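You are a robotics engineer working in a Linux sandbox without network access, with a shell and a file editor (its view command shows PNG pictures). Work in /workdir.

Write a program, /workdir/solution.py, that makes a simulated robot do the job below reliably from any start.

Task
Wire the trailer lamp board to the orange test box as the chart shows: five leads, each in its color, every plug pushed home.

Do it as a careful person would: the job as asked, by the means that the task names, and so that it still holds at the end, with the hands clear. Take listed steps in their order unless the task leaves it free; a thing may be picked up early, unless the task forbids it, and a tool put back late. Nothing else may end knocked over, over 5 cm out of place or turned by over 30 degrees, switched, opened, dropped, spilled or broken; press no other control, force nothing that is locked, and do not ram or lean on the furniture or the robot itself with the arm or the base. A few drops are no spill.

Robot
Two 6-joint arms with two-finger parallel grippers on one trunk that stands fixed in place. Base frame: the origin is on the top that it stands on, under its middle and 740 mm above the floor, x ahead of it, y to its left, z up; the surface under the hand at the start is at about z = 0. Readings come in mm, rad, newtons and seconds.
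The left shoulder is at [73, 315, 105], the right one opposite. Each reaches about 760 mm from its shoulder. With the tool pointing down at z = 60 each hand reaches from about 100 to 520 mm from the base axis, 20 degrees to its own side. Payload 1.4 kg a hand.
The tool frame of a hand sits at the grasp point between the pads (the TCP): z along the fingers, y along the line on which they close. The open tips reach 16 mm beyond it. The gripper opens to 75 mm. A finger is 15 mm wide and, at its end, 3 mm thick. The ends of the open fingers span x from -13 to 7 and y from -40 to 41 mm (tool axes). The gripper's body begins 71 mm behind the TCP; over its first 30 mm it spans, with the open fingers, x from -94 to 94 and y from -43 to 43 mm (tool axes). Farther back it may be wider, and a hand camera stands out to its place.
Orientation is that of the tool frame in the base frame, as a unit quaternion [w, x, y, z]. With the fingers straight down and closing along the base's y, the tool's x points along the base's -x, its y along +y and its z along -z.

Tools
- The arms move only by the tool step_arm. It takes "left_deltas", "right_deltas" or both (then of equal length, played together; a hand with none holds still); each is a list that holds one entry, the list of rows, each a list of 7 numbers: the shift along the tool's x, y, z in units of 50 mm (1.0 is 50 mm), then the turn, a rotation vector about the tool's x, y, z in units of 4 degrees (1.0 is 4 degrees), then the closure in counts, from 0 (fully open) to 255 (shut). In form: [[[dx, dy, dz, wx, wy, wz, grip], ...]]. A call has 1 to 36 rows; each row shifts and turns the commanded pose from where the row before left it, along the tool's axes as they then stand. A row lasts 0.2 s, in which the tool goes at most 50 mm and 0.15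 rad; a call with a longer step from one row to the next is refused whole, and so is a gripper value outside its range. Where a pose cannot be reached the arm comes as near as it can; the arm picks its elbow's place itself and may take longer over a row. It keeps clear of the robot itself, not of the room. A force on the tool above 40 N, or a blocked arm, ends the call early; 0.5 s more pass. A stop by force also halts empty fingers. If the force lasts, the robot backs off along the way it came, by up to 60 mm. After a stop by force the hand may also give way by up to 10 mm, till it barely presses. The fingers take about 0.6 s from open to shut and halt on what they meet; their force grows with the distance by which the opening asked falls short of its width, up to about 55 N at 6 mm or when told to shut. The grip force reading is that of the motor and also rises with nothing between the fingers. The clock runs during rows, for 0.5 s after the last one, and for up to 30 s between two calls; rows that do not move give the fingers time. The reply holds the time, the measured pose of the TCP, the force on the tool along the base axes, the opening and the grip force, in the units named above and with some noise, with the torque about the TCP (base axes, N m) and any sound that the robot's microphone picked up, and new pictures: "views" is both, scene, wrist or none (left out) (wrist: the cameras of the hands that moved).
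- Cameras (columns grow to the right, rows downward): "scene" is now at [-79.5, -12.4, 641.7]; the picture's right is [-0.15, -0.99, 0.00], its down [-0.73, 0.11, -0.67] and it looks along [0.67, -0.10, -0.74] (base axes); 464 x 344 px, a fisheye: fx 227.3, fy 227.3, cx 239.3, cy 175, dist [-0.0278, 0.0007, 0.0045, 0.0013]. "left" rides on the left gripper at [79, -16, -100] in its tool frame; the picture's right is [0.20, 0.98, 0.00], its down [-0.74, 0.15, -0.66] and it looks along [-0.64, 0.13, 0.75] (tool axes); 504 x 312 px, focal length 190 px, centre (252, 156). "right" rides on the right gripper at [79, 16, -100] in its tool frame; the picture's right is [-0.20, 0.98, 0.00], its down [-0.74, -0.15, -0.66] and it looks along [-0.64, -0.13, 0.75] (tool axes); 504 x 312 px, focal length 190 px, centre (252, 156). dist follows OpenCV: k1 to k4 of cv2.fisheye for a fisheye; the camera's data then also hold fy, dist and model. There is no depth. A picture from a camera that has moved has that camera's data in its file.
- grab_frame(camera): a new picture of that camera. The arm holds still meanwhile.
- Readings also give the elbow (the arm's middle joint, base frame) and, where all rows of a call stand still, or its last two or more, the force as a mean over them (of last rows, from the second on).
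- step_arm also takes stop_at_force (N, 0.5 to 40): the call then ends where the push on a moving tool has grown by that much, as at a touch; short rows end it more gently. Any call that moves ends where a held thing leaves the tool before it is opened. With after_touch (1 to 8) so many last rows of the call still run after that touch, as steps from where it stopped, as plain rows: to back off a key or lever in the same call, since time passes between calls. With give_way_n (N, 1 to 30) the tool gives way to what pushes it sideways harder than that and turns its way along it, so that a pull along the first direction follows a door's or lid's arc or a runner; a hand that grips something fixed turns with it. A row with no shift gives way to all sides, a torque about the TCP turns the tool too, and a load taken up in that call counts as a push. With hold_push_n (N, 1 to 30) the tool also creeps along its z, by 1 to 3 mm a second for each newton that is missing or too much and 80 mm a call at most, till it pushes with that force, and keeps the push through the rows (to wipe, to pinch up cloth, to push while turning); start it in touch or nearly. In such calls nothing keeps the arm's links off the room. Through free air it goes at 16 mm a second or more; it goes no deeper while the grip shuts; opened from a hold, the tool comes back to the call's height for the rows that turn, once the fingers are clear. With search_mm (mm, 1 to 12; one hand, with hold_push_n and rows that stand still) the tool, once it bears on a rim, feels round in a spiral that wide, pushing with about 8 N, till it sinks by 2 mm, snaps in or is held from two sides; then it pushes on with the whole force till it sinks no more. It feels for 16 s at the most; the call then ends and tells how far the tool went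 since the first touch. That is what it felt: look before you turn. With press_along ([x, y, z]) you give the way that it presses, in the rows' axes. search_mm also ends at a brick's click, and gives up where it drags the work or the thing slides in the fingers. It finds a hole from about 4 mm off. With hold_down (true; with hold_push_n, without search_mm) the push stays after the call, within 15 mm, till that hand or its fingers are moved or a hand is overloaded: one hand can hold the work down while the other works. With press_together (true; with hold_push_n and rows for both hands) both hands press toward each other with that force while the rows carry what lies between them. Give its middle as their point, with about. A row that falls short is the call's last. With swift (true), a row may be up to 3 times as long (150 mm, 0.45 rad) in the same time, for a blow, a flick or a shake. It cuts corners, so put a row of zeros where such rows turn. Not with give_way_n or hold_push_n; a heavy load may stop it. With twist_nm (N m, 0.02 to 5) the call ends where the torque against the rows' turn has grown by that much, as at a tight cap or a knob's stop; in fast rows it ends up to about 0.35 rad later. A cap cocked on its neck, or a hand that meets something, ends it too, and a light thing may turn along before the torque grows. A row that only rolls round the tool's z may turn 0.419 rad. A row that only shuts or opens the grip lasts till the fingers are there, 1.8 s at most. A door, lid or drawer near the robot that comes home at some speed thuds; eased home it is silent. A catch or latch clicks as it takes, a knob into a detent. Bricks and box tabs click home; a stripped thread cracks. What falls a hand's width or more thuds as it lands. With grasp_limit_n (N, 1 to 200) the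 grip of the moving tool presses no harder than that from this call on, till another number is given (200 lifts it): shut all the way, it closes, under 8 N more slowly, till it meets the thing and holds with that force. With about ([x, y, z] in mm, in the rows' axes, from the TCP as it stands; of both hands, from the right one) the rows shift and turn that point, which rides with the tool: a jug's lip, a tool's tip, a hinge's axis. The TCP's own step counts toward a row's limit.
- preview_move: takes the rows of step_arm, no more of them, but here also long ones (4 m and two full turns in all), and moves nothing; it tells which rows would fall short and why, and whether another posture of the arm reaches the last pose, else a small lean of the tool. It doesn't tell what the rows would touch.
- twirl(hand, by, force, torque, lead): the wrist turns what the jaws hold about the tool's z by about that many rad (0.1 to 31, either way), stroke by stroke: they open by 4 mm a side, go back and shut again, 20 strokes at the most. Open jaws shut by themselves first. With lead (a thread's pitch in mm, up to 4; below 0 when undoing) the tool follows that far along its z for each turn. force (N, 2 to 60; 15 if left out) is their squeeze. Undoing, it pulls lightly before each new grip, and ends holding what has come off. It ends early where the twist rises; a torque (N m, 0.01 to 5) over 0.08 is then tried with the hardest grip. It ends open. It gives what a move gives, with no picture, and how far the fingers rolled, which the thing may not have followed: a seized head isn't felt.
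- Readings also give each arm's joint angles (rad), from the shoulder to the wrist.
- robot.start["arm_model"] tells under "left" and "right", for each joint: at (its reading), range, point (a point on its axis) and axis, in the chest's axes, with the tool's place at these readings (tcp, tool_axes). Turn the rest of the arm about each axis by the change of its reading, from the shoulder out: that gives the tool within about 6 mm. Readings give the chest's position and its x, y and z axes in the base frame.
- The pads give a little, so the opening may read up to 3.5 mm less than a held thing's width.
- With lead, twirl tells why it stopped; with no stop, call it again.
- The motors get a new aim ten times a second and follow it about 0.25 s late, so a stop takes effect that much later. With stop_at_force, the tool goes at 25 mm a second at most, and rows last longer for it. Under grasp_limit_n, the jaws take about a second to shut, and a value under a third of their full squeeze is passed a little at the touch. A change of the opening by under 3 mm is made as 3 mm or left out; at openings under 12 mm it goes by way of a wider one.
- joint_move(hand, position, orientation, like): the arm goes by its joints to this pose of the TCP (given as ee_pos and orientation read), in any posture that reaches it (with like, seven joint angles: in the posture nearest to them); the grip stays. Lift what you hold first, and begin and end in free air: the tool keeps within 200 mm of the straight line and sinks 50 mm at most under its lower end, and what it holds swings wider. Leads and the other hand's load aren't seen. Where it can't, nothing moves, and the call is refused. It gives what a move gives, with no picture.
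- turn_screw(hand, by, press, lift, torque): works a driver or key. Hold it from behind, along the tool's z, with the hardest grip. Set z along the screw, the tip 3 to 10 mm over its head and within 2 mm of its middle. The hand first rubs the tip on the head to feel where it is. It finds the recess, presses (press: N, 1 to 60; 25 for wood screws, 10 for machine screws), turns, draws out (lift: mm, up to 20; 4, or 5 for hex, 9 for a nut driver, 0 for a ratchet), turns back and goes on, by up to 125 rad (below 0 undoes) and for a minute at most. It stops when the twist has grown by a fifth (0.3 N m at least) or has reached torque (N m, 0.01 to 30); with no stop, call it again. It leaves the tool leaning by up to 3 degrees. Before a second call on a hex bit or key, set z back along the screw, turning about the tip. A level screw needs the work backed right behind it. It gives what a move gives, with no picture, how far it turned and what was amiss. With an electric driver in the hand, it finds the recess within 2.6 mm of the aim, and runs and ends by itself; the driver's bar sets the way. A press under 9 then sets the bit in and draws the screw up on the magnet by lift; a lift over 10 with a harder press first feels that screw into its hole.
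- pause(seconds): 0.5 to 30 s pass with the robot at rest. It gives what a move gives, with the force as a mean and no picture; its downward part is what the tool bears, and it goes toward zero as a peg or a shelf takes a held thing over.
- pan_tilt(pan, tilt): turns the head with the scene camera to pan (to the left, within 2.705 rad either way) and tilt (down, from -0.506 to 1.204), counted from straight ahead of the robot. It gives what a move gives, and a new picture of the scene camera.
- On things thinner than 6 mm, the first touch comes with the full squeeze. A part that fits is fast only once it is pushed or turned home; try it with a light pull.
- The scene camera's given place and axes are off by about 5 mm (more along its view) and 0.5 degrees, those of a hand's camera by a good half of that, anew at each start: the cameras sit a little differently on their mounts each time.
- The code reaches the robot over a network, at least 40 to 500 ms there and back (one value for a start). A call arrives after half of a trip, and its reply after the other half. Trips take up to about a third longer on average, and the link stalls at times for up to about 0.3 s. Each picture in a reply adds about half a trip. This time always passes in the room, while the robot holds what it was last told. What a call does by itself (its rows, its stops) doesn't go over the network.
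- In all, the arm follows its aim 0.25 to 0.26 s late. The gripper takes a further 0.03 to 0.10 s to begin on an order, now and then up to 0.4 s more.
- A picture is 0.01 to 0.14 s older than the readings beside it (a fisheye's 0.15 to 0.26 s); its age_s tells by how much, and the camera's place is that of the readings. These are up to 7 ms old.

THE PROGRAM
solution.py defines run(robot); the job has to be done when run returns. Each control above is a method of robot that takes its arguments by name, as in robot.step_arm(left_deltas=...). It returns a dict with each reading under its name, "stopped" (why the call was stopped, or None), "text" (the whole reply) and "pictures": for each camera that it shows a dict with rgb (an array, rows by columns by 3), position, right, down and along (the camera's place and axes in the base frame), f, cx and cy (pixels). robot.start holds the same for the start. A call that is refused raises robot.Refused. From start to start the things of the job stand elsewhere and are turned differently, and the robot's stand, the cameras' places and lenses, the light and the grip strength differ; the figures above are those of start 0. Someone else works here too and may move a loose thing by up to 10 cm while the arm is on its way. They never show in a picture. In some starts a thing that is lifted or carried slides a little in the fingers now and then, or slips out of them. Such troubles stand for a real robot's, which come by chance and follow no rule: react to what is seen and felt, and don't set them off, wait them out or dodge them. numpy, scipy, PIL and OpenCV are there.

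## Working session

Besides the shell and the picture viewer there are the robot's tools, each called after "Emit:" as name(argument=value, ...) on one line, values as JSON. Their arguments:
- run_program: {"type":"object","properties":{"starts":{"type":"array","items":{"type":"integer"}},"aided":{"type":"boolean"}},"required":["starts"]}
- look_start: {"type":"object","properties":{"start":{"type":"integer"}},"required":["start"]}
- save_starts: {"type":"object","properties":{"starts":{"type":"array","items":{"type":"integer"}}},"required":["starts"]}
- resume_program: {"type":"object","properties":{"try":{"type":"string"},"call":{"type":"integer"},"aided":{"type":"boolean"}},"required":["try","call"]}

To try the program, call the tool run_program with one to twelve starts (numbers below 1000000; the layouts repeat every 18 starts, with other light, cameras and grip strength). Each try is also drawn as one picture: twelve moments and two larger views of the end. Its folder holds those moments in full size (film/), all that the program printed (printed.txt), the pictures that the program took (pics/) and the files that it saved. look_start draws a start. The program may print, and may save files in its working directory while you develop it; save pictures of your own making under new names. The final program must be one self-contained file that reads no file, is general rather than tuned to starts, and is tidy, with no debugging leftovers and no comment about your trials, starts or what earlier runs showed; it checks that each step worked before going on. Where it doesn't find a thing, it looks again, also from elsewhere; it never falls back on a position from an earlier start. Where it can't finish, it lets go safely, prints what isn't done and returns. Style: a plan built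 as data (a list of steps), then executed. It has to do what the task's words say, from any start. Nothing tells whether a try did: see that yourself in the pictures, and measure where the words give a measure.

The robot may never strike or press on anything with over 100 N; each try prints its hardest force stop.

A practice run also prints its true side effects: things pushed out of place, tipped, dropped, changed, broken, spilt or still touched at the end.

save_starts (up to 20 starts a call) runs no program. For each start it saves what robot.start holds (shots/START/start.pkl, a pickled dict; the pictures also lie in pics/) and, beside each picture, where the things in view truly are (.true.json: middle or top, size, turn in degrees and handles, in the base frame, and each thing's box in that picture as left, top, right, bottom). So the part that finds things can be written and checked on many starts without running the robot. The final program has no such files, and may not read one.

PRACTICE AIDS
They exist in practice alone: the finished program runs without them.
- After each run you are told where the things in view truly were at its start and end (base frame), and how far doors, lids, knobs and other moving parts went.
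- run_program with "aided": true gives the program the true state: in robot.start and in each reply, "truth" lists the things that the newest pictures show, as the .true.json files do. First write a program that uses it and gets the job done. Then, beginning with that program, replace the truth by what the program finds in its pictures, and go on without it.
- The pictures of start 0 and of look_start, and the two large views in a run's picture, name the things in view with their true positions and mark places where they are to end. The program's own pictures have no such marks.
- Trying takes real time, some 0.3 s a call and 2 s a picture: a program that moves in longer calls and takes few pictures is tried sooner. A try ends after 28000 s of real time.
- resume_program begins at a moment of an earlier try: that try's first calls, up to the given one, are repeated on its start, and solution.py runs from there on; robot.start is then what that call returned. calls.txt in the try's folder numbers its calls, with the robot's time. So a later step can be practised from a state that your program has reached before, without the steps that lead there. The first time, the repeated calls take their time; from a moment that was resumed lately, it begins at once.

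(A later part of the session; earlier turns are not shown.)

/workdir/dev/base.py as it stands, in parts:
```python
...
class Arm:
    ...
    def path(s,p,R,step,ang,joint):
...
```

Emit:
run_program(starts=[136,137,138,139,140,141,142,143,144,145,146,147])

```text
start 136: the program ran to its end; ended at 2298 s after 940 calls; force stops 0; side effects: none; picture: runs/046_start136/film.png
truly, at the start (base frame, mm): white test lead middle [432.0, 800.0, 2.0]; brown test lead middle [522.0, -44.0, 2.0]; brown bullet plug middle [404.0, -93.0, 7.0], turned 120.0 degrees; brown bullet plug middle [420.0, -121.0, 7.0], turned 120.0 degrees; yellow test lead middle [504.0, 705.0, 2.0]; yellow bullet plug middle [377.0, 721.0, 7.0], turned 90.0 degrees; yellow bullet plug middle [377.0, 689.0, 7.0], turned 90.0 degrees; green test lead middle [400.0, -259.0, 2.0]; green bullet plug middle [286.0, -201.0, 7.0], turned 70.0 degrees; green bullet plug middle [275.0, -231.0, 6.0], turned 70.0 degrees; blue test lead middle [471.0, 602.0, 2.0]; blue bullet plug middle [346.0, 630.0, 7.0], turned 84.0 degrees; blue bullet plug middle [343.0, 598.0, 7.0], turned 84.0 degrees; five way test box middle [270.0, 240.0, 24.0], turned -90.0 degrees
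truly, at the end (base frame, mm): white test lead middle [334.0, 228.0, 65.0]; white bullet plug middle [400.0, 238.0, 51.0], turned -89.0 degrees; brown test lead middle [380.0, 270.0, 65.0]; brown bullet plug middle [282.0, 290.0, 60.0], turned 174.0 degrees; brown bullet plug middle [396.0, 168.0, 51.0], turned 100.0 degrees; yellow test lead middle [386.0, 273.0, 74.0]; yellow bullet plug middle [407.0, 387.0, 51.0], turned -67.0 degrees; yellow bullet plug middle [282.0, 240.0, 60.0], turned 51.0 degrees; green test lead middle [372.0, 191.0, 74.0]; green bullet plug middle [392.0, 88.0, 51.0], turned 0.0 degrees; green bullet plug middle [282.0, 190.0, 60.0], turned 96.0 degrees; blue test lead middle [372.0, 211.0, 69.0]; blue bullet plug middle [282.0, 140.0, 60.0], turned -25.0 degrees; blue bullet plug middle [403.0, 307.0, 51.0], turned 130.0 degrees; five way test box middle [270.0, 240.0, 24.0], turned -90.0 degrees; trailer lamp board middle [418.0, 237.0, 46.0], turned -93.0 degrees
take_other_end: the right hand missed the green plug
take_other_end: the right hand missed the yellow plug
insert: something holds the left hand back
All five leads are wired.

start 137: the program ran to its end; ended at 6118 s after 2275 calls; force stops 5, the hardest at 45 N; side effects: tw box tipped; tw box was pushed out of place; picture: runs/046_start137/film.png
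truly, at the start (base frame, mm): white test lead middle [463.0, 633.0, 2.0]; white bullet plug middle [337.0, 656.0, 7.0], turned 87.0 degrees; white bullet plug middle [336.0, 624.0, 6.0], turned 87.0 degrees; brown test lead middle [412.0, -237.0, 2.0]; brown bullet plug middle [299.0, -296.0, 7.0], turned 111.0 degrees; yellow test lead middle [405.0, 475.0, 2.0]; yellow bullet plug middle [293.0, 447.0, 7.0], turned 87.0 degrees; yellow bullet plug middle [291.0, 415.0, 7.0], turned 87.0 degrees; green test lead middle [376.0, -441.0, 2.0]; blue test lead middle [514.0, 431.0, 2.0]; blue bullet plug middle [386.0, 442.0, 7.0], turned 92.0 degrees; blue bullet plug middle [388.0, 410.0, 7.0], turned 92.0 degrees; trailer lamp board middle [413.0, 98.0, 46.0], turned -90.0 degrees; five way test box middle [270.0, 90.0, 24.0], turned -90.0 degrees; wiring chart middle [594.0, 103.0, 133.0], turned -91.0 degrees
truly, at the end (base frame, mm): white test lead middle [337.0, 237.0, 68.0]; brown test lead middle [357.0, 157.0, 73.0]; yellow test lead middle [260.0, -12.0, 15.0]; green test lead middle [259.0, 75.0, 74.0]; green bullet plug middle [174.0, 166.0, 52.0], turned 78.0 degrees; green bullet plug middle [387.0, -47.0, 51.0], turned 132.0 degrees; blue test lead middle [263.0, 99.0, 79.0]; blue bullet plug middle [394.0, 172.0, 51.0], turned -132.0 degrees; blue bullet plug middle [162.0, 117.0, 52.0], turned 77.0 degrees; five way test box middle [221.0, 206.0, 40.0], turned -103.0 degrees; trailer lamp board middle [410.0, 102.0, 46.0], turned -92.0 degrees
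_end: no green plug is seen where it can be taken
take_other_end: no green plug is seen where it can be taken
take_other_end: the right hand missed the brown plug
hand_over: the brown plug has turned in the right hand
hand_over: the right arm was stopped: stopped in row 4 (left hand): the force on the tool passed its limit at 40 N (the readings are from after the stop); the commanded pose is now the measured one
take_loose_end: no yellow plug is seen where it can be taken
take_other_end: no yellow plug is seen where it can be taken
take_other_end: no yellow plug is seen where it can be taken
take_other_end: no yellow plug is seen where it can be taken
take_other_end: no yellow plug is seen where it can be taken
drop_left: the left arm was stopped: stopped in row 12 (right hand): the held thing left the tool; the commanded pose is now the measured one
take_lead: no yellow plug is seen where it can be taken
take_lead: no yellow plug is seen where it can be taken
fetch_lead: the yellow cord isn't seen where it can be taken
take_lead: the left hand missed the yellow plug
take_lead: the right arm was stopped: stopped in row 27 (right hand): the arm was blocked; the commanded pose is now the measured one
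hand_over: the yellow plug has turned in the right hand
hand_over: the left arm was stopped: stopped in row 1 (right hand): the held thing left the tool; the commanded pose is now the measured one
take_lead: no yellow plug is seen where it can be taken
take_lead: the yellow plug is no longer where it was seen
fetch_lead: the left arm was stopped: stopped in row 36 (left hand): the force on the tool passed its limit at 40 N (the readings are from after the stop); the commanded pose is now the measured one
take_lead: the yellow plug is no longer where it was seen
take_lead: no yellow plug is seen where it can be taken
fetch_lead: the left hand missed the yellow cord
take_lead: the yellow plug is no longer where it was seen
take_lead: the left hand missed the yellow plug
fetch_lead: the left hand missed the yellow cord
take_lead: the left hand missed the yellow plug
take_other_end: the right hand missed the yellow plug
take_other_end: no yellow plug is seen where it can be taken
insert: something holds the left hand back
insert: something holds the left hand back
insert: the yellow plug doesn't go home in the test box
insert: the yellow plug doesn't go home in the test box
Not done: the yellow plug in LEFT of the test box; the yellow plug in LEFT of the lamp board

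start 138: the program ran to its end; ended at 2172 s after 825 calls; force stops 0; side effects: none; picture: runs/046_start138/film.png
truly, at the start (base frame, mm): white test lead middle [376.0, 665.0, 2.0]; white bullet plug middle [256.0, 708.0, 7.0], turned 78.0 degrees; white bullet plug middle [249.0, 677.0, 7.0], turned 78.0 degrees; brown test lead middle [443.0, -287.0, 2.0]; brown bullet plug middle [353.0, -197.0, 7.0], turned 52.0 degrees; brown bullet plug middle [333.0, -223.0, 7.0], turned 52.0 degrees; yellow test lead middle [430.0, 553.0, 3.0]; yellow bullet plug middle [300.0, 535.0, 6.0], turned 106.0 degrees; yellow bullet plug middle [317.0, 505.0, 6.0], turned 99.0 degrees; green test lead middle [375.0, -229.0, 6.0]; green bullet plug middle [252.0, -202.0, 7.0], turned 86.0 degrees; green bullet plug middle [250.0, -234.0, 6.0], turned 86.0 degrees; blue test lead middle [469.0, 557.0, 5.0]; blue bullet plug middle [352.0, 619.0, 6.0], turned 70.0 degrees; blue bullet plug middle [346.0, 578.0, 7.0], turned 71.0 degrees; trailer lamp board middle [409.0, 138.0, 46.0], turned -90.0 degrees
truly, at the end (base frame, mm): white test lead middle [315.0, 139.0, 77.0]; white bullet plug middle [282.0, 240.0, 60.0], turned -59.0 degrees; white bullet plug middle [378.0, 143.0, 51.0], turned -86.0 degrees; brown test lead middle [349.0, 73.0, 80.0]; brown bullet plug middle [373.0, 73.0, 51.0], turned -128.0 degrees; brown bullet plug middle [283.0, 189.0, 60.0], turned -18.0 degrees; yellow test lead middle [332.0, 179.0, 88.0]; yellow bullet plug middle [282.0, 140.0, 60.0], turned -78.0 degrees; yellow bullet plug middle [389.0, 292.0, 51.0], turned -82.0 degrees; green test lead middle [362.0, 53.0, 69.0]; green bullet plug middle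 [282.0, 90.0, 60.0], turned 79.0 degrees; green bullet plug middle [367.0, -6.0, 52.0], turned 70.0 degrees; blue test lead middle [314.0, 107.0, 83.0]; blue bullet plug middle [383.0, 212.0, 51.0], turned 97.0 degrees; blue bullet plug middle [282.0, 40.0, 60.0], turned 40.0 degrees; five way test box middle [270.0, 140.0, 24.0], turned -90.0 degrees
insert: things on the bench have changed
All five leads are wired.

start 139: the program ran to its end; ended at 2351 s after 830 calls; force stops 0; side effects: none; picture: runs/046_start139/film.png
truly, at the start (base frame, mm): white test lead middle [390.0, 592.0, 2.0]; white bullet plug middle [274.0, 538.0, 7.0], turned 122.0 degrees; white bullet plug middle [291.0, 511.0, 6.0], turned 122.0 degrees; brown test lead middle [469.0, -277.0, 6.0]; brown bullet plug middle [348.0, -289.0, 8.0], turned -96.0 degrees; brown bullet plug middle [344.0, -309.0, 7.0], turned -70.0 degrees; yellow test lead middle [591.0, 488.0, 2.0]; yellow bullet plug middle [491.0, 570.0, 7.0], turned 61.0 degrees; green test lead middle [509.0, -278.0, 4.0]; green bullet plug middle [397.0, -217.0, 6.0], turned 69.0 degrees; green bullet plug middle [386.0, -246.0, 6.0], turned 72.0 degrees; blue test lead middle [594.0, 532.0, 5.0]; trailer lamp board middle [410.0, 90.0, 46.0], turned -90.0 degrees; wiring chart middle [592.0, 55.0, 133.0], turned -92.0 degrees; five way test box middle [270.0, 90.0, 24.0], turned -90.0 degrees
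truly, at the end (base frame, mm): white test lead middle [384.0, 116.0, 78.0]; white bullet plug middle [392.0, 90.0, 51.0], turned -110.0 degrees; white bullet plug middle [282.0, 190.0, 60.0], turned -10.0 degrees; brown test lead middle [385.0, 112.0, 64.0]; brown bullet plug middle [392.0, 20.0, 51.0], turned -101.0 degrees; brown bullet plug middle [282.0, 140.0, 60.0], turned -90.0 degrees; yellow test lead middle [377.0, 102.0, 76.0]; yellow bullet plug middle [392.0, 240.0, 51.0], turned -84.0 degrees; yellow bullet plug middle [282.0, 90.0, 60.0], turned -11.0 degrees; green test lead middle [326.0, -56.0, 64.0]; green bullet plug middle [282.0, 40.0, 60.0], turned -41.0 degrees; green bullet plug middle [392.0, -60.0, 51.0], turned 139.0 degrees; blue test lead middle [397.0, 29.0, 85.0]; blue bullet plug middle [392.0, 160.0, 51.0], turned -4.0 degrees; blue bullet plug middle [282.0, -10.0, 60.0], turned -1.0 degrees; five way test box middle [270.0, 90.0, 24.0], turned -90.0 degrees
take_lead: the right hand missed the brown plug
All five leads are wired.

start 140: the program ran to its end; ended at 2214 s after 844 calls; force stops 1, the hardest at 40 N; side effects: none; picture: runs/046_start140/film.png
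truly, at the start (base frame, mm): white test lead middle [337.0, 553.0, 2.0]; brown test lead middle [334.0, -234.0, 2.0]; brown bullet plug middle [217.0, -182.0, 6.0], turned 73.0 degrees; brown bullet plug middle [208.0, -213.0, 7.0], turned 73.0 degrees; yellow test lead middle [354.0, 465.0, 2.0]; green test lead middle [568.0, -222.0, 2.0]; green bullet plug middle [442.0, -244.0, 6.0], turned 107.0 degrees; green bullet plug middle [451.0, -275.0, 7.0], turned 107.0 degrees; blue test lead middle [547.0, 360.0, 2.0]; blue bullet plug middle [423.0, 388.0, 7.0], turned 85.0 degrees; blue bullet plug middle [420.0, 356.0, 7.0], turned 85.0 degrees; trailer lamp board middle [364.0, 97.0, 46.0], turned -89.0 degrees; wiring chart middle [559.0, 93.0, 133.0], turned -91.0 degrees; five way test box middle [220.0, 90.0, 24.0], turned -90.0 degrees
truly, at the end (base frame, mm): white test lead middle [277.0, 83.0, 64.0]; white bullet plug middle [346.0, 97.0, 51.0], turned -87.0 degrees; white bullet plug middle [232.0, 190.0, 60.0], turned -9.0 degrees; brown test lead middle [321.0, 49.0, 71.0]; brown bullet plug middle [232.0, 140.0, 60.0], turned -50.0 degrees; brown bullet plug middle [348.0, 27.0, 51.0], turned 141.0 degrees; yellow test lead middle [298.0, 121.0, 74.0]; yellow bullet plug middle [343.0, 247.0, 51.0], turned -83.0 degrees; yellow bullet plug middle [232.0, 90.0, 60.0], turned 34.0 degrees; green test lead middle [330.0, 1.0, 77.0]; green bullet plug middle [232.0, 40.0, 60.0], turned 74.0 degrees; green bullet plug middle [350.0, -53.0, 51.0], turned 59.0 degrees; blue test lead middle [325.0, 65.0, 72.0]; blue bullet plug middle [232.0, -10.0, 60.0], turned 17.0 degrees; blue bullet plug middle [345.0, 166.0, 51.0], turned -179.0 degrees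; five way test box middle [220.0, 90.0, 24.0], turned -90.0 degrees
All five leads are wired.

start 141: the program ran to its end; ended at 2315 s after 975 calls; force stops 0; side effects: none; picture: runs/046_start141/film.png
truly, at the start (base frame, mm): white test lead middle [574.0, 676.0, 2.0]; white bullet plug middle [446.0, 673.0, 7.0], turned 99.0 degrees; white bullet plug middle [451.0, 641.0, 6.0], turned 99.0 degrees; brown test lead middle [557.0, -179.0, 2.0]; brown bullet plug middle [439.0, -130.0, 7.0], turned 75.0 degrees; brown bullet plug middle [431.0, -161.0, 6.0], turned 75.0 degrees; yellow test lead middle [428.0, 492.0, 2.0]; yellow bullet plug middle [301.0, 505.0, 7.0], turned 91.0 degrees; yellow bullet plug middle [302.0, 473.0, 7.0], turned 91.0 degrees; green test lead middle [447.0, -279.0, 2.0]; green bullet plug middle [326.0, -321.0, 7.0], turned 117.0 degrees; green bullet plug middle [341.0, -350.0, 7.0], turned 117.0 degrees; blue test lead middle [373.0, 563.0, 2.0]; blue bullet plug middle [249.0, 594.0, 6.0], turned 83.0 degrees; blue bullet plug middle [246.0, 563.0, 6.0], turned 83.0 degrees; five way test box middle [270.0, 140.0, 24.0], turned -90.0 degrees
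truly, at the end (base frame, mm): white test lead middle [316.0, 126.0, 70.0]; white bullet plug middle [394.0, 137.0, 51.0], turned -136.0 degrees; white bullet plug middle [282.0, 240.0, 60.0], turned -1.0 degrees; brown test lead middle [329.0, 111.0, 73.0]; brown bullet plug middle [393.0, 67.0, 51.0], turned 126.0 degrees; brown bullet plug middle [282.0, 190.0, 60.0], turned 128.0 degrees; yellow test lead middle [386.0, 202.0, 86.0]; yellow bullet plug middle [398.0, 287.0, 51.0], turned -136.0 degrees; yellow bullet plug middle [282.0, 140.0, 60.0], turned 46.0 degrees; green test lead middle [387.0, 18.0, 66.0]; green bullet plug middle [282.0, 90.0, 60.0], turned 87.0 degrees; green bullet plug middle [391.0, -13.0, 51.0], turned 98.0 degrees; blue test lead middle [330.0, 112.0, 76.0]; blue bullet plug middle [282.0, 40.0, 60.0], turned 2.0 degrees; blue bullet plug middle [396.0, 207.0, 51.0], turned -80.0 degrees; five way test box middle [270.0, 140.0, 24.0], turned -90.0 degrees
insert: the green plug doesn't go home in the test box
take_other_end: the right hand missed the white plug
All five leads are wired.

start 142: the program ran to its end; ended at 2293 s after 888 calls; force stops 2, the hardest at 40 N; side effects: none; picture: runs/046_start142/film.png
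truly, at the start (base frame, mm): white test lead middle [388.0, 790.0, 2.0]; brown test lead middle [562.0, -188.0, 3.0]; brown bullet plug middle [464.0, -106.0, 7.0], turned 57.0 degrees; brown bullet plug middle [446.0, -134.0, 7.0], turned 57.0 degrees; yellow test lead middle [592.0, 573.0, 2.0]; yellow bullet plug middle [467.0, 602.0, 7.0], turned 85.0 degrees; yellow bullet plug middle [464.0, 570.0, 7.0], turned 85.0 degrees; green test lead middle [406.0, -176.0, 2.0]; blue test lead middle [365.0, 608.0, 2.0]; trailer lamp board middle [410.0, 240.0, 46.0], turned -90.0 degrees; five way test box middle [270.0, 240.0, 24.0], turned -90.0 degrees; wiring chart middle [592.0, 206.0, 133.0], turned -90.0 degrees
truly, at the end (base frame, mm): white test lead middle [318.0, 240.0, 72.0]; white bullet plug middle [392.0, 240.0, 51.0], turned -92.0 degrees; white bullet plug middle [282.0, 340.0, 60.0], turned -45.0 degrees; brown test lead middle [324.0, 194.0, 73.0]; brown bullet plug middle [282.0, 290.0, 60.0], turned 79.0 degrees; brown bullet plug middle [392.0, 170.0, 51.0], turned 166.0 degrees; yellow test lead middle [374.0, 304.0, 68.0]; yellow bullet plug middle [282.0, 240.0, 60.0], turned -94.0 degrees; yellow bullet plug middle [392.0, 390.0, 51.0], turned -94.0 degrees; green test lead middle [361.0, 131.0, 106.0]; green bullet plug middle [282.0, 190.0, 60.0], turned 123.0 degrees; green bullet plug middle [392.0, 90.0, 51.0], turned 163.0 degrees; blue test lead middle [373.0, 195.0, 90.0]; blue bullet plug middle [282.0, 140.0, 60.0], turned 0.0 degrees; blue bullet plug middle [392.0, 310.0, 51.0], turned -96.0 degrees; five way test box middle [270.0, 240.0, 24.0], turned -90.0 degrees
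All five leads are wired.

start 143: the program ran to its end; ended at 2762 s after 1034 calls; force stops 0; side effects: none; picture: runs/046_start143/film.png
truly, at the start (base frame, mm): white test lead middle [565.0, 713.0, 2.0]; white bullet plug middle [438.0, 710.0, 7.0], turned 98.0 degrees; white bullet plug middle [442.0, 678.0, 6.0], turned 98.0 degrees; brown test lead middle [405.0, -336.0, 2.0]; brown bullet plug middle [317.0, -243.0, 7.0], turned 53.0 degrees; yellow test lead middle [577.0, 431.0, 2.0]; green test lead middle [500.0, -374.0, 4.0]; green bullet plug middle [373.0, -352.0, 7.0], turned 85.0 degrees; green bullet plug middle [375.0, -400.0, 7.0], turned 98.0 degrees; blue test lead middle [426.0, 599.0, 2.0]; blue bullet plug middle [305.0, 556.0, 7.0], turned 117.0 degrees; blue bullet plug middle [320.0, 528.0, 7.0], turned 117.0 degrees
truly, at the end (base frame, mm): white test lead middle [375.0, 143.0, 82.0]; white bullet plug middle [400.0, 148.0, 51.0], turned -158.0 degrees; white bullet plug middle [282.0, 240.0, 60.0], turned -26.0 degrees; brown test lead middle [344.0, 111.0, 52.0]; brown bullet plug middle [404.0, 78.0, 51.0], turned -12.0 degrees; brown bullet plug middle [282.0, 190.0, 60.0], turned -3.0 degrees; yellow test lead middle [366.0, 192.0, 72.0]; yellow bullet plug middle [282.0, 140.0, 60.0], turned 6.0 degrees; yellow bullet plug middle [393.0, 298.0, 51.0], turned -176.0 degrees; green test lead middle [395.0, 40.0, 74.0]; green bullet plug middle [282.0, 90.0, 60.0], turned 92.0 degrees; blue test lead middle [370.0, 123.0, 73.0]; blue bullet plug middle [282.0, 40.0, 61.0], turned 59.0 degrees; blue bullet plug middle [397.0, 218.0, 51.0], turned -169.0 degrees; five way test box middle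 [270.0, 140.0, 24.0], turned -90.0 degrees; trailer lamp board middle [418.0, 149.0, 46.0], turned -87.0 degrees
take_other_end: the right hand missed the brown plug
insert: something holds the left hand back
insert: something holds the left hand back
take_loose_end: no yellow plug is seen where it can be taken
All five leads are wired.

start 144: the program ran to its end; ended at 2156 s after 848 calls; force stops 0; side effects: none; picture: runs/046_start144/film.png
truly, at the start (base frame, mm): white test lead middle [333.0, 497.0, 2.0]; white bullet plug middle [206.0, 479.0, 7.0], turned 106.0 degrees; white bullet plug middle [215.0, 448.0, 7.0], turned 106.0 degrees; brown test lead middle [335.0, -290.0, 6.0]; brown bullet plug middle [213.0, -320.0, 7.0], turned 109.0 degrees; brown bullet plug middle [223.0, -350.0, 7.0], turned 109.0 degrees; yellow test lead middle [420.0, 562.0, 2.0]; yellow bullet plug middle [293.0, 551.0, 7.0], turned 101.0 degrees; yellow bullet plug middle [299.0, 521.0, 7.0], turned 109.0 degrees; green test lead middle [486.0, -372.0, 2.0]; green bullet plug middle [382.0, -298.0, 7.0], turned 62.0 degrees; green bullet plug middle [367.0, -326.0, 6.0], turned 62.0 degrees; blue test lead middle [537.0, 323.0, 2.0]; trailer lamp board middle [368.0, 38.0, 46.0], turned -89.0 degrees; wiring chart middle [545.0, 32.0, 133.0], turned -90.0 degrees; five way test box middle [220.0, 40.0, 24.0], turned -90.0 degrees
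truly, at the end (base frame, mm): white test lead middle [270.0, 41.0, 72.0]; white bullet plug middle [350.0, 38.0, 51.0], turned -118.0 degrees; white bullet plug middle [232.0, 140.0, 60.0], turned -26.0 degrees; brown test lead middle [295.0, 18.0, 51.0]; brown bullet plug middle [351.0, -32.0, 51.0], turned 177.0 degrees; brown bullet plug middle [232.0, 90.0, 61.0], turned 97.0 degrees; yellow test lead middle [293.0, 69.0, 81.0]; yellow bullet plug middle [232.0, 40.0, 60.0], turned -39.0 degrees; yellow bullet plug middle [347.0, 188.0, 51.0], turned -169.0 degrees; green test lead middle [313.0, -73.0, 67.0]; green bullet plug middle [352.0, -112.0, 51.0], turned 128.0 degrees; green bullet plug middle [232.0, -10.0, 60.0], turned 73.0 degrees; blue test lead middle [291.0, 15.0, 79.0]; blue bullet plug middle [232.0, -60.0, 60.0], turned -61.0 degrees; blue bullet plug middle [348.0, 108.0, 51.0], turned -144.0 degrees; five way test box middle [220.0, 40.0, 24.0], turned -90.0 degrees
hand_over: the brown plug has turned in the right hand
hand_over: the green plug has turned in the right hand
insert: the left hand can't reach its goal
All five leads are wired.

start 145: the program ran to its end; ended at 2247 s after 896 calls; force stops 0; side effects: none; picture: runs/046_start145/film.png
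truly, at the start (base frame, mm): white test lead middle [458.0, 668.0, 4.0]; white bullet plug middle [332.0, 703.0, 6.0], turned 80.0 degrees; white bullet plug middle [333.0, 668.0, 6.0], turned 81.0 degrees; brown test lead middle [631.0, -245.0, 2.0]; brown bullet plug middle [506.0, -221.0, 6.0], turned 86.0 degrees; brown bullet plug middle [504.0, -253.0, 7.0], turned 86.0 degrees; yellow test lead middle [495.0, 654.0, 5.0]; yellow bullet plug middle [369.0, 632.0, 6.0], turned 105.0 degrees; yellow bullet plug middle [379.0, 603.0, 6.0], turned 104.0 degrees; green test lead middle [449.0, -296.0, 2.0]; green bullet plug middle [324.0, -330.0, 7.0], turned 125.0 degrees; green bullet plug middle [342.0, -356.0, 7.0], turned 125.0 degrees; blue test lead middle [586.0, 607.0, 2.0]; blue bullet plug middle [470.0, 552.0, 7.0], turned 123.0 degrees; trailer lamp board middle [415.0, 142.0, 46.0], turned -89.0 degrees
truly, at the end (base frame, mm): white test lead middle [331.0, 132.0, 95.0]; white bullet plug middle [282.0, 240.0, 60.0], turned -91.0 degrees; white bullet plug middle [397.0, 141.0, 51.0], turned 93.0 degrees; brown test lead middle [386.0, 174.0, 64.0]; brown bullet plug middle [282.0, 190.0, 60.0], turned 139.0 degrees; brown bullet plug middle [398.0, 72.0, 51.0], turned 96.0 degrees; yellow test lead middle [380.0, 159.0, 77.0]; yellow bullet plug middle [282.0, 140.0, 60.0], turned 176.0 degrees; yellow bullet plug middle [393.0, 291.0, 51.0], turned 108.0 degrees; green test lead middle [382.0, 9.0, 71.0]; green bullet plug middle [282.0, 90.0, 60.0], turned 79.0 degrees; green bullet plug middle [400.0, -9.0, 51.0], turned 108.0 degrees; blue test lead middle [386.0, 97.0, 81.0]; blue bullet plug middle [282.0, 40.0, 60.0], turned -48.0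 degrees; blue bullet plug middle [395.0, 211.0, 51.0], turned -159.0 degrees; five way test box middle [270.0, 140.0, 24.0], turned -90.0 degrees
take_other_end: the right hand missed the green plug
take_other_end: the right hand missed the white plug
hand_over: the left arm was stopped: out of reach
take_lead: something holds the right hand back
All five leads are wired.

start 146: the program ran to its end; ended at 2419 s after 934 calls; force stops 1, the hardest at 40 N; side effects: none; picture: runs/046_start146/film.png
truly, at the start (base frame, mm): white test lead middle [404.0, 593.0, 2.0]; brown test lead middle [454.0, -202.0, 2.0]; brown bullet plug middle [337.0, -151.0, 7.0], turned 73.0 degrees; brown bullet plug middle [328.0, -181.0, 6.0], turned 73.0 degrees; yellow test lead middle [486.0, 670.0, 2.0]; green test lead middle [403.0, -335.0, 2.0]; green bullet plug middle [282.0, -293.0, 7.0], turned 78.0 degrees; green bullet plug middle [276.0, -324.0, 6.0], turned 78.0 degrees; blue test lead middle [510.0, 419.0, 2.0]; blue bullet plug middle [401.0, 487.0, 7.0], turned 65.0 degrees; blue bullet plug middle [388.0, 458.0, 7.0], turned 65.0 degrees; trailer lamp board middle [410.0, 140.0, 46.0], turned -90.0 degrees; five way test box middle [257.0, 140.0, 24.0], turned -90.0 degrees; wiring chart middle [610.0, 138.0, 133.0], turned -90.0 degrees
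truly, at the end (base frame, mm): white test lead middle [319.0, 144.0, 63.0]; white bullet plug middle [392.0, 140.0, 51.0], turned -63.0 degrees; brown test lead middle [381.0, 150.0, 66.0]; brown bullet plug middle [392.0, 70.0, 51.0], turned 76.0 degrees; yellow test lead middle [337.0, 173.0, 81.0]; yellow bullet plug middle [269.0, 140.0, 60.0], turned -35.0 degrees; yellow bullet plug middle [392.0, 290.0, 51.0], turned -140.0 degrees; green test lead middle [334.0, 46.0, 50.0]; green bullet plug middle [269.0, 90.0, 60.0], turned 131.0 degrees; green bullet plug middle [392.0, -10.0, 51.0], turned 164.0 degrees; blue test lead middle [371.0, 114.0, 74.0]; blue bullet plug middle [392.0, 210.0, 54.0], turned -76.0 degrees; blue bullet plug middle [269.0, 40.0, 60.0], turned 83.0 degrees; five way test box middle [257.0, 140.0, 24.0], turned -90.0 degrees; trailer lamp board middle [410.0, 140.0, 46.0], turned -90.0 degrees
hand_over: the brown plug has turned in the right hand
insert: the blue plug doesn't go home in the lamp board
All five leads are wired.

start 147: the program ran to its end; ended at 2509 s after 990 calls; force stops 0; side effects: none; picture: runs/046_start147/film.png
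truly, at the start (base frame, mm): white test lead middle [407.0, 621.0, 2.0]; white bullet plug middle [288.0, 574.0, 6.0], turned 119.0 degrees; white bullet plug middle [304.0, 546.0, 7.0], turned 119.0 degrees; brown test lead middle [608.0, -166.0, 2.0]; brown bullet plug middle [506.0, -242.0, 7.0], turned 119.0 degrees; yellow test lead middle [478.0, 419.0, 2.0]; yellow bullet plug middle [368.0, 483.0, 7.0], turned 67.0 degrees; yellow bullet plug middle [355.0, 454.0, 7.0], turned 67.0 degrees; green test lead middle [579.0, -403.0, -17.0]; green bullet plug middle [482.0, -328.0, 7.0], turned 57.0 degrees; green bullet plug middle [464.0, -356.0, 7.0], turned 57.0 degrees; blue test lead middle [507.0, 522.0, 2.0]; blue bullet plug middle [386.0, 563.0, 7.0], turned 78.0 degrees; blue bullet plug middle [379.0, 532.0, 7.0], turned 78.0 degrees; trailer lamp board middle [410.0, 140.0, 46.0], turned -90.0 degrees
truly, at the end (base frame, mm): white test lead middle [315.0, 154.0, 75.0]; white bullet plug middle [276.0, 244.0, 60.0], turned -54.0 degrees; white bullet plug middle [392.0, 140.0, 51.0], turned -90.0 degrees; brown test lead middle [381.0, 146.0, 61.0]; brown bullet plug middle [277.0, 194.0, 60.0], turned 69.0 degrees; brown bullet plug middle [392.0, 70.0, 51.0], turned 175.0 degrees; yellow test lead middle [356.0, 184.0, 59.0]; yellow bullet plug middle [392.0, 290.0, 51.0], turned -68.0 degrees; yellow bullet plug middle [277.0, 144.0, 60.0], turned -130.0 degrees; green test lead middle [377.0, 41.0, 66.0]; green bullet plug middle [392.0, -10.0, 51.0], turned -83.0 degrees; green bullet plug middle [278.0, 94.0, 60.0], turned -173.0 degrees; blue test lead middle [384.0, 98.0, 86.0]; blue bullet plug middle [392.0, 210.0, 51.0], turned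 173.0 degrees; blue bullet plug middle [278.0, 45.0, 60.0], turned 20.0 degrees; five way test box middle [265.0, 144.0, 24.0], turned -89.0 degrees
hand_over: the brown plug has turned in the right hand
take_other_end: the right hand missed the yellow plug
take_other_end: the right hand missed the yellow plug
take_other_end: the right hand missed the yellow plug
take_other_end: the right hand missed the yellow plug
All five leads are wired.
```

```bash
cd /workdir; cat runs/046_start137/printed.txt | cut -c1-200; ls runs/046_start137 runs/046_start137/film; ls runs/046_start137/pics | wc -l; head -c 1200 runs/046_start146/calls.txt; cat runs/046_start146/printed.txt
```

```text
take_other_end: no green plug is seen where it can be taken
take_other_end: no green plug is seen where it can be taken
take_other_end: no green plug is seen where it can be taken
take_other_end: no green plug is seen where it can be taken
take_other_end: the right hand missed the brown plug
hand_over: the brown plug has turned in the right hand
hand_over: the right arm was stopped: stopped in row 4 (left hand): the force on the tool passed its limit at 40 N (the readings are from after the stop); the commanded pose is now the measured one
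take_loose_end: no yellow plug is seen where it can be taken
take_other_end: no yellow plug is seen where it can be taken
take_other_end: no yellow plug is seen where it can be taken
take_other_end: no yellow plug is seen where it can be taken
take_other_end: no yellow plug is seen where it can be taken
drop_left: the left arm was stopped: stopped in row 12 (right hand): the held thing left the tool; the commanded pose is now the measured one
take_lead: no yellow plug is seen where it can be taken
take_lead: no yellow plug is seen where it can be taken
fetch_lead: the yellow cord isn't seen where it can be taken
take_lead: the left hand missed the yellow plug
take_lead: the right arm was stopped: stopped in row 27 (right hand): the arm was blocked; the commanded pose is now the measured one
hand_over: the yellow plug has turned in the right hand
hand_over: the left arm was stopped: stopped in row 1 (right hand): the held thing left the tool; the commanded pose is now the measured one
take_lead: no yellow plug is seen where it can be taken
take_lead: the yellow plug is no longer where it was seen
fetch_lead: the left arm was stopped: stopped in row 36 (left hand): the force on the tool passed its limit at 40 N (the readings are from after the stop); the commanded pose is now the measured one
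take_lead: the yellow plug is no longer where it was seen
take_lead: no yellow plug is seen where it can be taken
fetch_lead: the left hand missed the yellow cord
take_lead: the yellow plug is no longer where it was seen
take_lead: the left hand missed the yellow plug
fetch_lead: the left hand missed the yellow cord
take_lead: the left hand missed the yellow plug
take_other_end: the right hand missed the yellow plug
take_other_end: no yellow plug is seen where it can be taken
insert: something holds the left hand back
insert: something holds the left hand back
insert: the yellow plug doesn't go home in the test box
insert: the yellow plug doesn't go home in the test box
Not done: the yellow plug in LEFT of the test box; the yellow plug in LEFT of the lamp board
runs/046_start137:
calls.txt
film
film.png
pics
printed.txt
solution.py

runs/046_start137/film:
00_0s.png
01_104s.png
02_232s.png
03_582s.png
04_994s.png
05_1519s.png
06_2086s.png
07_2871s.png
08_3537s.png
09_4356s.png
10_5095s.png
11_6118s.png
928
1 0.8 s joint_move
2 1.7 s joint_move
3 3.4 s step_arm
4 6.5 s step_arm
5 8.1 s step_arm
6 11.2 s step_arm
7 12.5 s pan_tilt
8 13.7 s pause
9 13.9 s grab_frame
10 20.6 s step_arm
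11 21.5 s step_arm
12 23.1 s step_arm
13 24.0 s step_arm
14 26.8 s step_arm
15 27.7 s step_arm
16 31.1 s step_arm
17 32.0 s step_arm
18 34.8 s step_arm
19 35.7 s step_arm
20 37.3 s step_arm
21 38.2 s step_arm
22 40.8 s step_arm
23 41.7 s step_arm
24 44.4 s step_arm
25 45.2 s step_arm
26 49.7 s step_arm
27 50.7 s step_arm
28 60.5 s step_arm
29 61.4 s step_arm
30 68.7 s step_arm
31 75.7 s step_arm
32 76.6 s step_arm
33 79.2 s step_arm
34 80.1 s step_arm
35 81.8 s step_arm
36 82.7 s step_arm
37 85.3 s step_arm
38 86.1 s step_arm
39 88.8 s step_arm
40 89.6 s step_arm
41 92.3 s step_arm
42 93.2 s step_arm
43 95.8 s step_arm
44 96.7 s step_arm
45 102.9 s step_arm
46 103.8 s step_arm
47 105.4 s step_arm
48 106.3 s step_arm
49 107.9 s step_arm
50 108.8 s step_arm
51 117.0 s step_arm
52 125.3 s step_arm
53 126.2 s step_arm
54 130.2 s step_arm
55 131.1 s step_arm
56 135.5 s step_arm
57 136.4 s step_arm
58 140.3 s step_arm
59 145.5 s step_arm
60 146.4 s step_arm
61 152.7 s step_arm
62 153.6 s step_arm
63 157.5 s stephand_over: the brown plug has turned in the right hand
insert: the blue plug doesn't go home in the lamp board
All five leads are wired.
```

View /workdir/runs/046_start137/film.png

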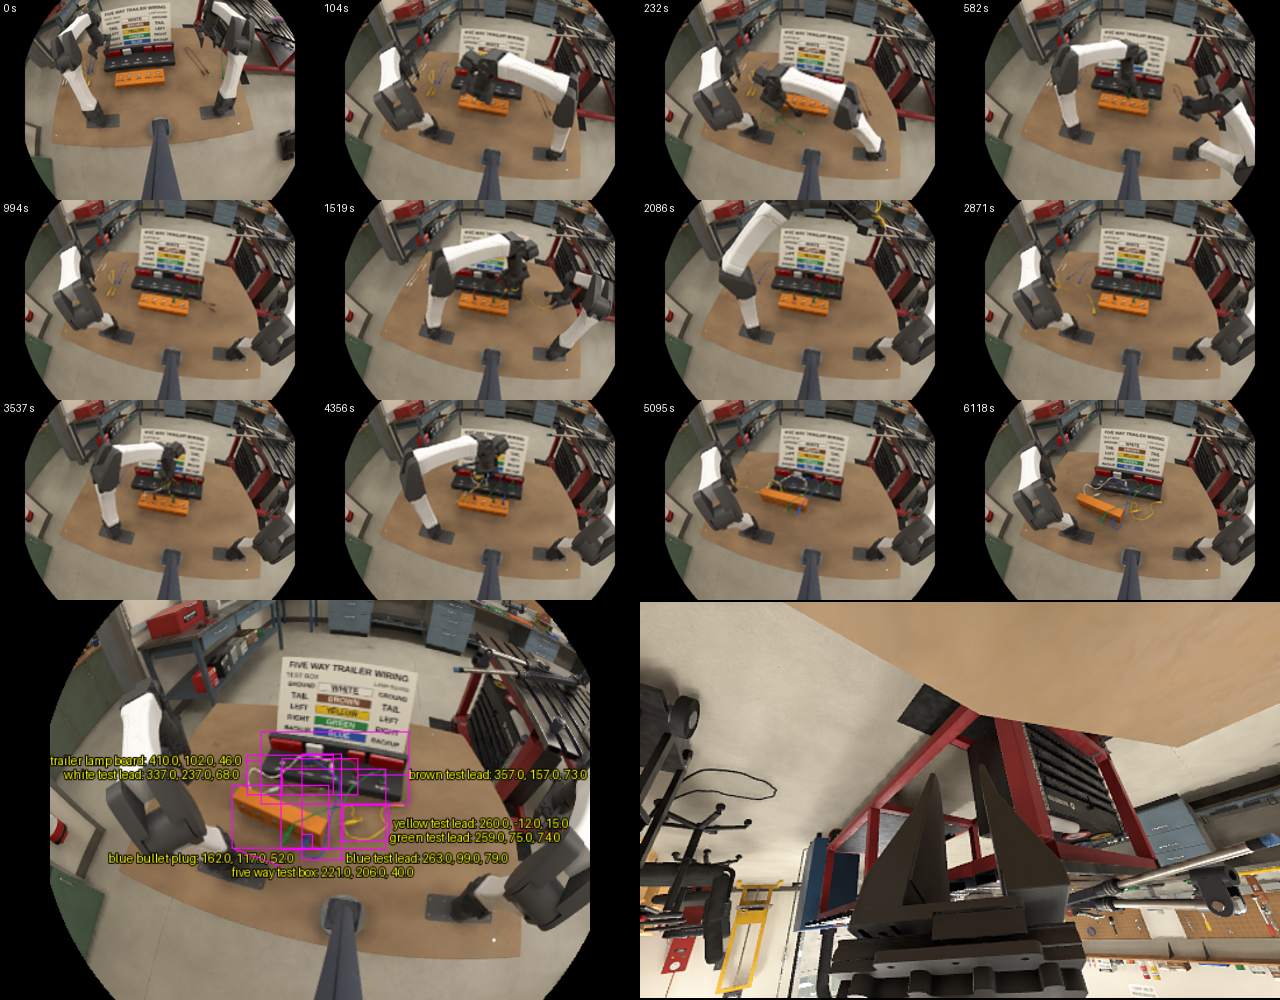

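View /workdir/runs/046_start146/film.png

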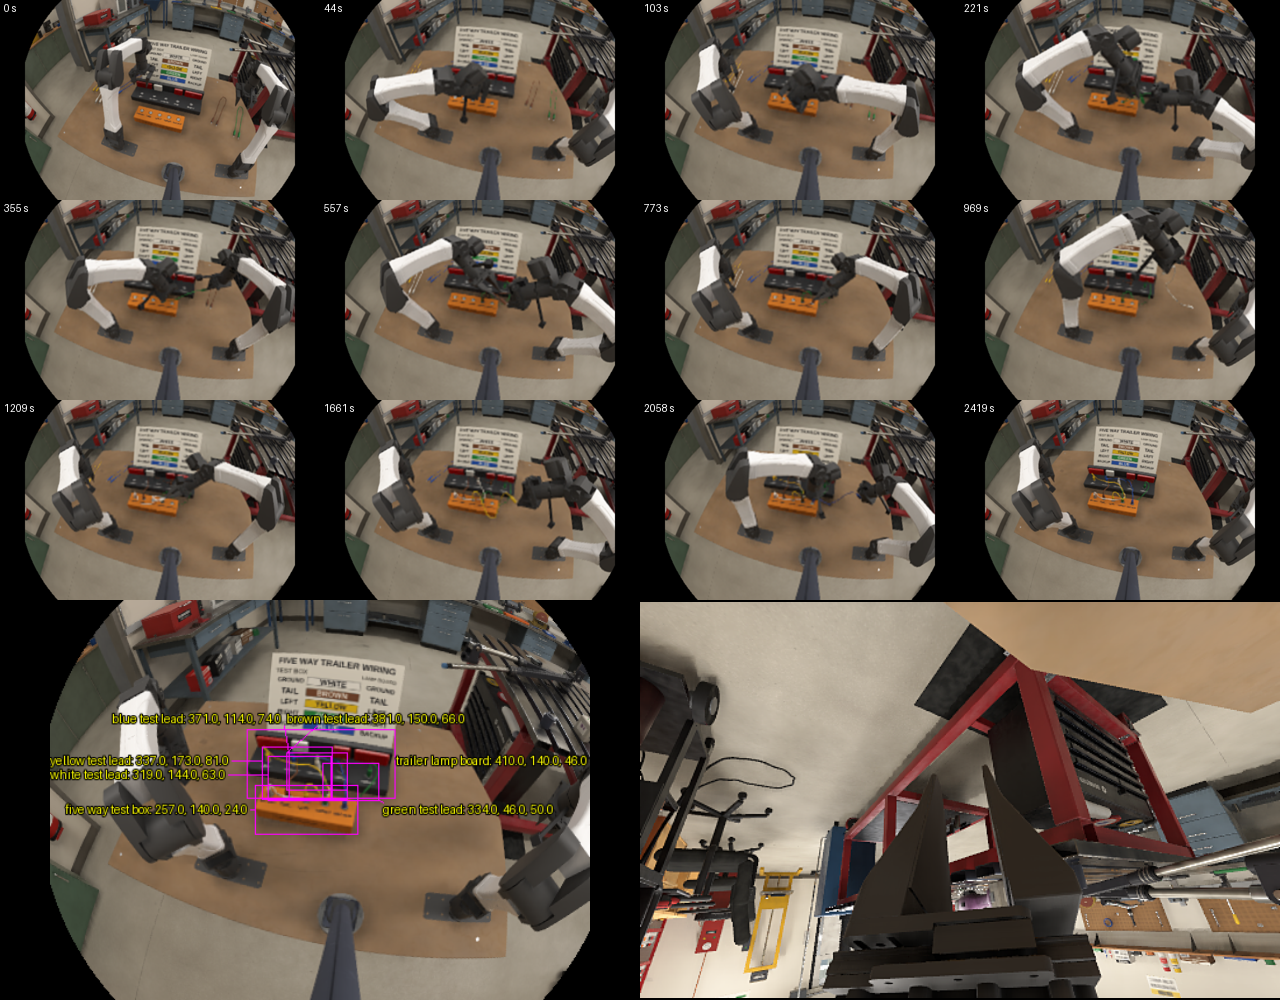

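```bash
cd /workdir; ls runs/046_start146/pics | grep png | tail -70 | tr '\n' ' '; echo; tail -150 runs/046_start146/calls.txt | tr '\n' ';' | sed 's/step_arm//g'; echo; ls runs/046_start137/pics | grep png | tr '\n' ' ' | sed 's/.png//g;s/_left/L/g;s/_right/R/g'; cat runs/046_start146/pics/$(ls runs/046_start146/pics | grep json | tail -1)
```

```text
573_left.png 576_left.png 578_left.png 605_right.png 608_right.png 610_right.png 626_left.png 629_left.png 637_left.png 647_right.png 650_right.png 652_right.png 665_left.png 667_left.png 669_left.png 675_left.png 680_left.png 684_left.png 688_left.png 696_left.png 702_left.png 704_left.png 714_left.png 719_left.png 721_left.png 723_left.png 727_left.png 733_left.png 740_left.png 743_left.png 746_left.png 748_left.png 768_right.png 771_right.png 773_right.png 790_left.png 792_left.png 801_left.png 812_right.png 814_right.png 816_right.png 820_right.png 822_right.png 834_left.png 836_left.png 838_left.png 844_left.png 851_left.png 856_left.png 864_left.png 870_left.png 872_left.png 883_left.png 887_left.png 889_left.png 891_left.png 901_left.png 906_left.png 910_left.png 935_left.png 938_left.png 940_left.png 942_left.png 950_left.png 954_left.png 963_left.png 967_left.png 974_left.png 977_left.png 981_left.png 
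785 2062.6 s ;786 2064.2 s ;787 2065.5 s ;788 2066.6 s ;789 2068.9 s ;790 2069.7 s ;791 2072.5 s ;792 2075.4 s ;793 2076.6 s ;794 2080.6 s ;795 2081.9 s ;796 2083.6 s ;797 2086.3 s ;798 2087.2 s ;799 2098.7 s ;800 2099.8 s ;801 2103.5 s ;802 2104.6 s ;803 2109.5 s ;804 2110.3 s ;805 2113.2 s ;806 2114.0 s ;807 2116.1 s ;808 2117.3 s ;809 2118.4 s ;810 2119.5 s ;811 2120.6 s ;812 2121.7 s ;813 2122.8 s ;814 2124.1 s ;815 2125.4 s ;816 2127.6 s ;817 2128.5 s ;818 2136.7 s ;819 2140.2 s ;820 2146.6 s ;821 2147.4 s ;822 2151.5 s ;823 2152.4 s ;824 2155.3 s ;825 2156.2 s ;826 2158.6 s ;827 2159.9 s ;828 2161.2 s ;829 2162.2 s ;830 2163.3 s ;831 2164.4 s ;832 2165.5 s ;833 2168.4 s ;834 2169.3 s ;835 2171.1 s ;836 2172.4 s ;837 2173.4 s ;838 2176.5 s ;839 2177.4 s ;840 2179.2 s ;841 2180.3 s ;842 2183.5 s ;843 2184.4 s ;844 2187.0 s ;845 2190.7 s ;846 2193.1 s ;847 2197.2 s ;848 2200.9 s ;849 2204.6 s ;850 2207.9 s ;851 2211.0 s ;852 2215.3 s ;853 2219.4 s ;854 2223.3 s ;855 2227.6 s ;856 2232.8 s ;857 2233.6 s joint_move;858 2241.5 s ;859 2243.4 s ;860 2249.4 s ;861 2255.1 s ;862 2259.2 s ;863 2262.7 s ;864 2263.6 s ;865 2264.4 s ;866 2265.7 s ;867 2274.9 s ;868 2275.8 s ;869 2282.5 s ;870 2283.4 s ;871 2287.3 s ;872 2288.1 s ;873 2290.4 s ;874 2291.3 s ;875 2293.5 s ;876 2294.6 s ;877 2295.8 s ;878 2297.1 s ;879 2298.3 s ;880 2299.6 s ;881 2302.5 s ;882 2303.4 s ;883 2305.2 s ;884 2306.4 s ;885 2309.3 s ;886 2310.2 s ;887 2311.9 s ;888 2313.2 s ;889 2314.5 s ;890 2315.6 s ;891 2316.7 s ;892 2317.8 s ;893 2318.9 s ;894 2321.8 s ;895 2322.7 s ;896 2324.2 s ;897 2325.3 s ;898 2327.8 s ;899 2328.7 s ;900 2330.3 s ;901 2331.3 s ;902 2332.4 s ;903 2333.5 s ;904 2334.5 s ;905 2337.2 s ;906 2338.1 s ;907 2339.6 s ;908 2342.7 s ;909 2343.6 s ;910 2345.4 s ;911 2346.6 s ;912 2350.1 s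 ;913 2351.0 s ;914 2353.6 s ;915 2356.9 s ;916 2359.1 s ;917 2363.0 s ;918 2366.5 s ;919 2370.2 s ;920 2373.5 s ;921 2376.2 s ;922 2380.0 s ;923 2383.7 s ;924 2387.6 s ;925 2391.7 s ;926 2397.0 s ;927 2401.0 s ;928 2402.3 s ;929 2404.6 s ;930 2407.3 s ;931 2408.3 s ;932 2412.5 s ;933 2413.4 s ;934 2418.7 s ;
000L 000R 000_scene 008_scene 010_scene 013L 015L 018L 020L 023L 025L 028L 030L 033L 036L 041R 043R 046R 048R 051R 053R 056R 059R 061R 064R 069L 071L 074L 078R 080R 083R 085R 089R 091R 1000R 1002R 1011R 1013R 1015R 1017R 1019R 1021R 1023R 1025R 1027R 1030R 1032R 1035R 1044L 1046L 1049R 1052L 1054L 1057L 1059L 1061L 1063L 1065L 1067L 1070R 1072R 1076L 1078L 1081R 1090R 1092R 1094R 1096R 1098R 1100R 1102R 1104R 1106R 1108R 1112L 1114L 1134L 1136L 1141R 1143R 1171L 1189L 1192L 1194L 121L 1224R 1227R 1229R 1248L 1250L 1261L 126R 1272R 1275R 1277R 128R 1296L 1298L 1300L 1304L 1310L 1318L 1324L 1326L 1333L 1338L 1341L 1343L 1350L 1352L 1359L 1361L 1368L 1370L 1377L 1379L 1383L 1387L 1396L 1401L 1405L 1409L 1418L 1422L 1428L 1435L 1443L 1451L 1459L 1461L 1464L 1466L 1482R 1485R 1487R 149L 1506L 1508L 1517L 1528R 152L 1531R 1533R 1551L 1553L 1555L 1561L 1565L 1570L 1575L 1581L 1586L 158L 1591L 1595L 1602L 1610L 1612L 1617L 1622L 1624L 1626L 1630L 1635L 1640L 1648L 1650L 1653R 1655R 1657R 1659R 1661R 1663R 1666L 1669R 1671R 1673R 1675R 1678R 1687R 1689R 1691R 1694L 1697R 1700R 1709L 170R 1711L 1713L 1715L 1717L 1719L 1722R 1725L 1727L 1729L 172R 1731L 1733L 1735L 1737L 1740L 1742L 174R 1760L 1762L 1764L 1766L 1768L 176R 1771L 1779L 1781L 1783L 1785L 1787L 1789L 1791L 1793L 1795L 1797L 1799L 1801L 1811L 1813L 1816R 1819L 1821L 1823L 1825L 1827L 1830R 1833L 1835L 1837L 1840R 1843L 1845L 1848L 1862L 1864L 1866L 1868L 1870L 1873L 1876L 1885L 1888L 1890L 1909L 1911L 1913L 1916R 1918R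 1922L 1924L 1926L 1928L 1930L 1932L 1934L 1936L 1938L 1940L 1943R 194R 1959L 1961L 1963L 1965L 1968L 196R 1970L 198R 2003L 2006L 2008L 201R 2022R 2025R 2027R 2068R 2072R 2074R 2097L 2099L 2105L 2115R 2117R 2119R 2121R 2135R 2138R 2140R 215R 2160L 2162L 2164L 2172L 2174L 217R 2186L 2188L 2190L 2209L 220R 2211L 2218L 2227R 222R 2230R 2232R 2256L 2258L 2260L 2265L 2270L 2276L 2280L 2304L 2306L 2308L 2314L 2319L 2324L 2330L 237R 240R 242R 244R 259L 264R 266R 283L 285L 291L 301R 304R 306R 319L 321L 323L 327L 335L 343L 351L 353L 359L 364L 366L 369L 376L 378L 385L 387L 393L 400L 405L 413L 417R 419R 422R 424R 441L 443L 451L 461R 464R 466R 484R 487R 489R 499L 501L 503L 508L 514L 518L 525L 534L 542L 554L 556L 566L 572L 574L 576L 582L 587L 591L 599L 601L 604L 606L 633R 636R 638R 662L 664L 674L 684R 687R 689R 702L 705L 707L 713L 719L 723L 731L 737L 739L 755L 757L 759L 764L 769L 776L 779R 781R 783R 785R 797L 810R 812R 814R 816R 830R 832R 834R 836R 850R 852R 854R 856R 870R 872R 874R 876R 889R 891R 893R 895R 899L 902R 905L 907L 910R 913L 916L 918L 947R 950R 952R 979R 981R 983R 985R 987R 990R 992R 994R 996R 998R {"position": [278.3, 258.2, 120.4], "right": [0.3197, 0.9398, -0.1208], "down": [0.4607, -0.0427, 0.8865], "along": [0.8281, -0.3391, -0.4465], "f": 189.7, "cx": 252.0, "cy": 156.0, "age_s": 0.041}
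```

```bash
cd /workdir; cat > dev/sheet.py <<'E'
import sys,glob,cv2,numpy as np,os
# sheet.py RUN cols scale crop(x0,y0,x1,y1|-) names...
run,cols,scale,crop=sys.argv[1],int(sys.argv[2]),float(sys.argv[3]),sys.argv[4]
files=sorted(glob.glob(f'/workdir/runs/{run}/pics/*.png'),key=lambda f:int(os.path.basename(f).split('_')[0]))
num=lambda f:int(os.path.basename(f).split('_')[0])
sel=[]
for a in sys.argv[5:]:
    lo,hi=(map(int,a.split('-')) if '-' in a else (int(a),int(a)))
    sel+=[f for f in files if lo<=num(f)<=hi and 'scene' not in f]
ims=[]
for f in sel:
    im=cv2.imread(f)
    if crop!='-':
        x0,y0,x1,y1=map(int,crop.split(',')); im=im[y0:y1,x0:x1]
    im=cv2.resize(im,None,fx=scale,fy=scale,interpolation=cv2.INTER_CUBIC if scale>1 else cv2.INTER_AREA)
    cv2.putText(im,os.path.basename(f)[:-4],(3,14),0,0.5,(255,0,255),1,cv2.LINE_AA); ims.append(im)
while len(ims)%cols: ims.append(0*ims[0])
cv2.imwrite('/workdir/sheet.png',np.vstack([np.hstack(ims[i:i+cols]) for i in range(0,len(ims),cols)]))
print(len(sel))
E
python dev/sheet.py 046_start146 4 2.2 170,60,330,200 864-981
```

```text
21
```

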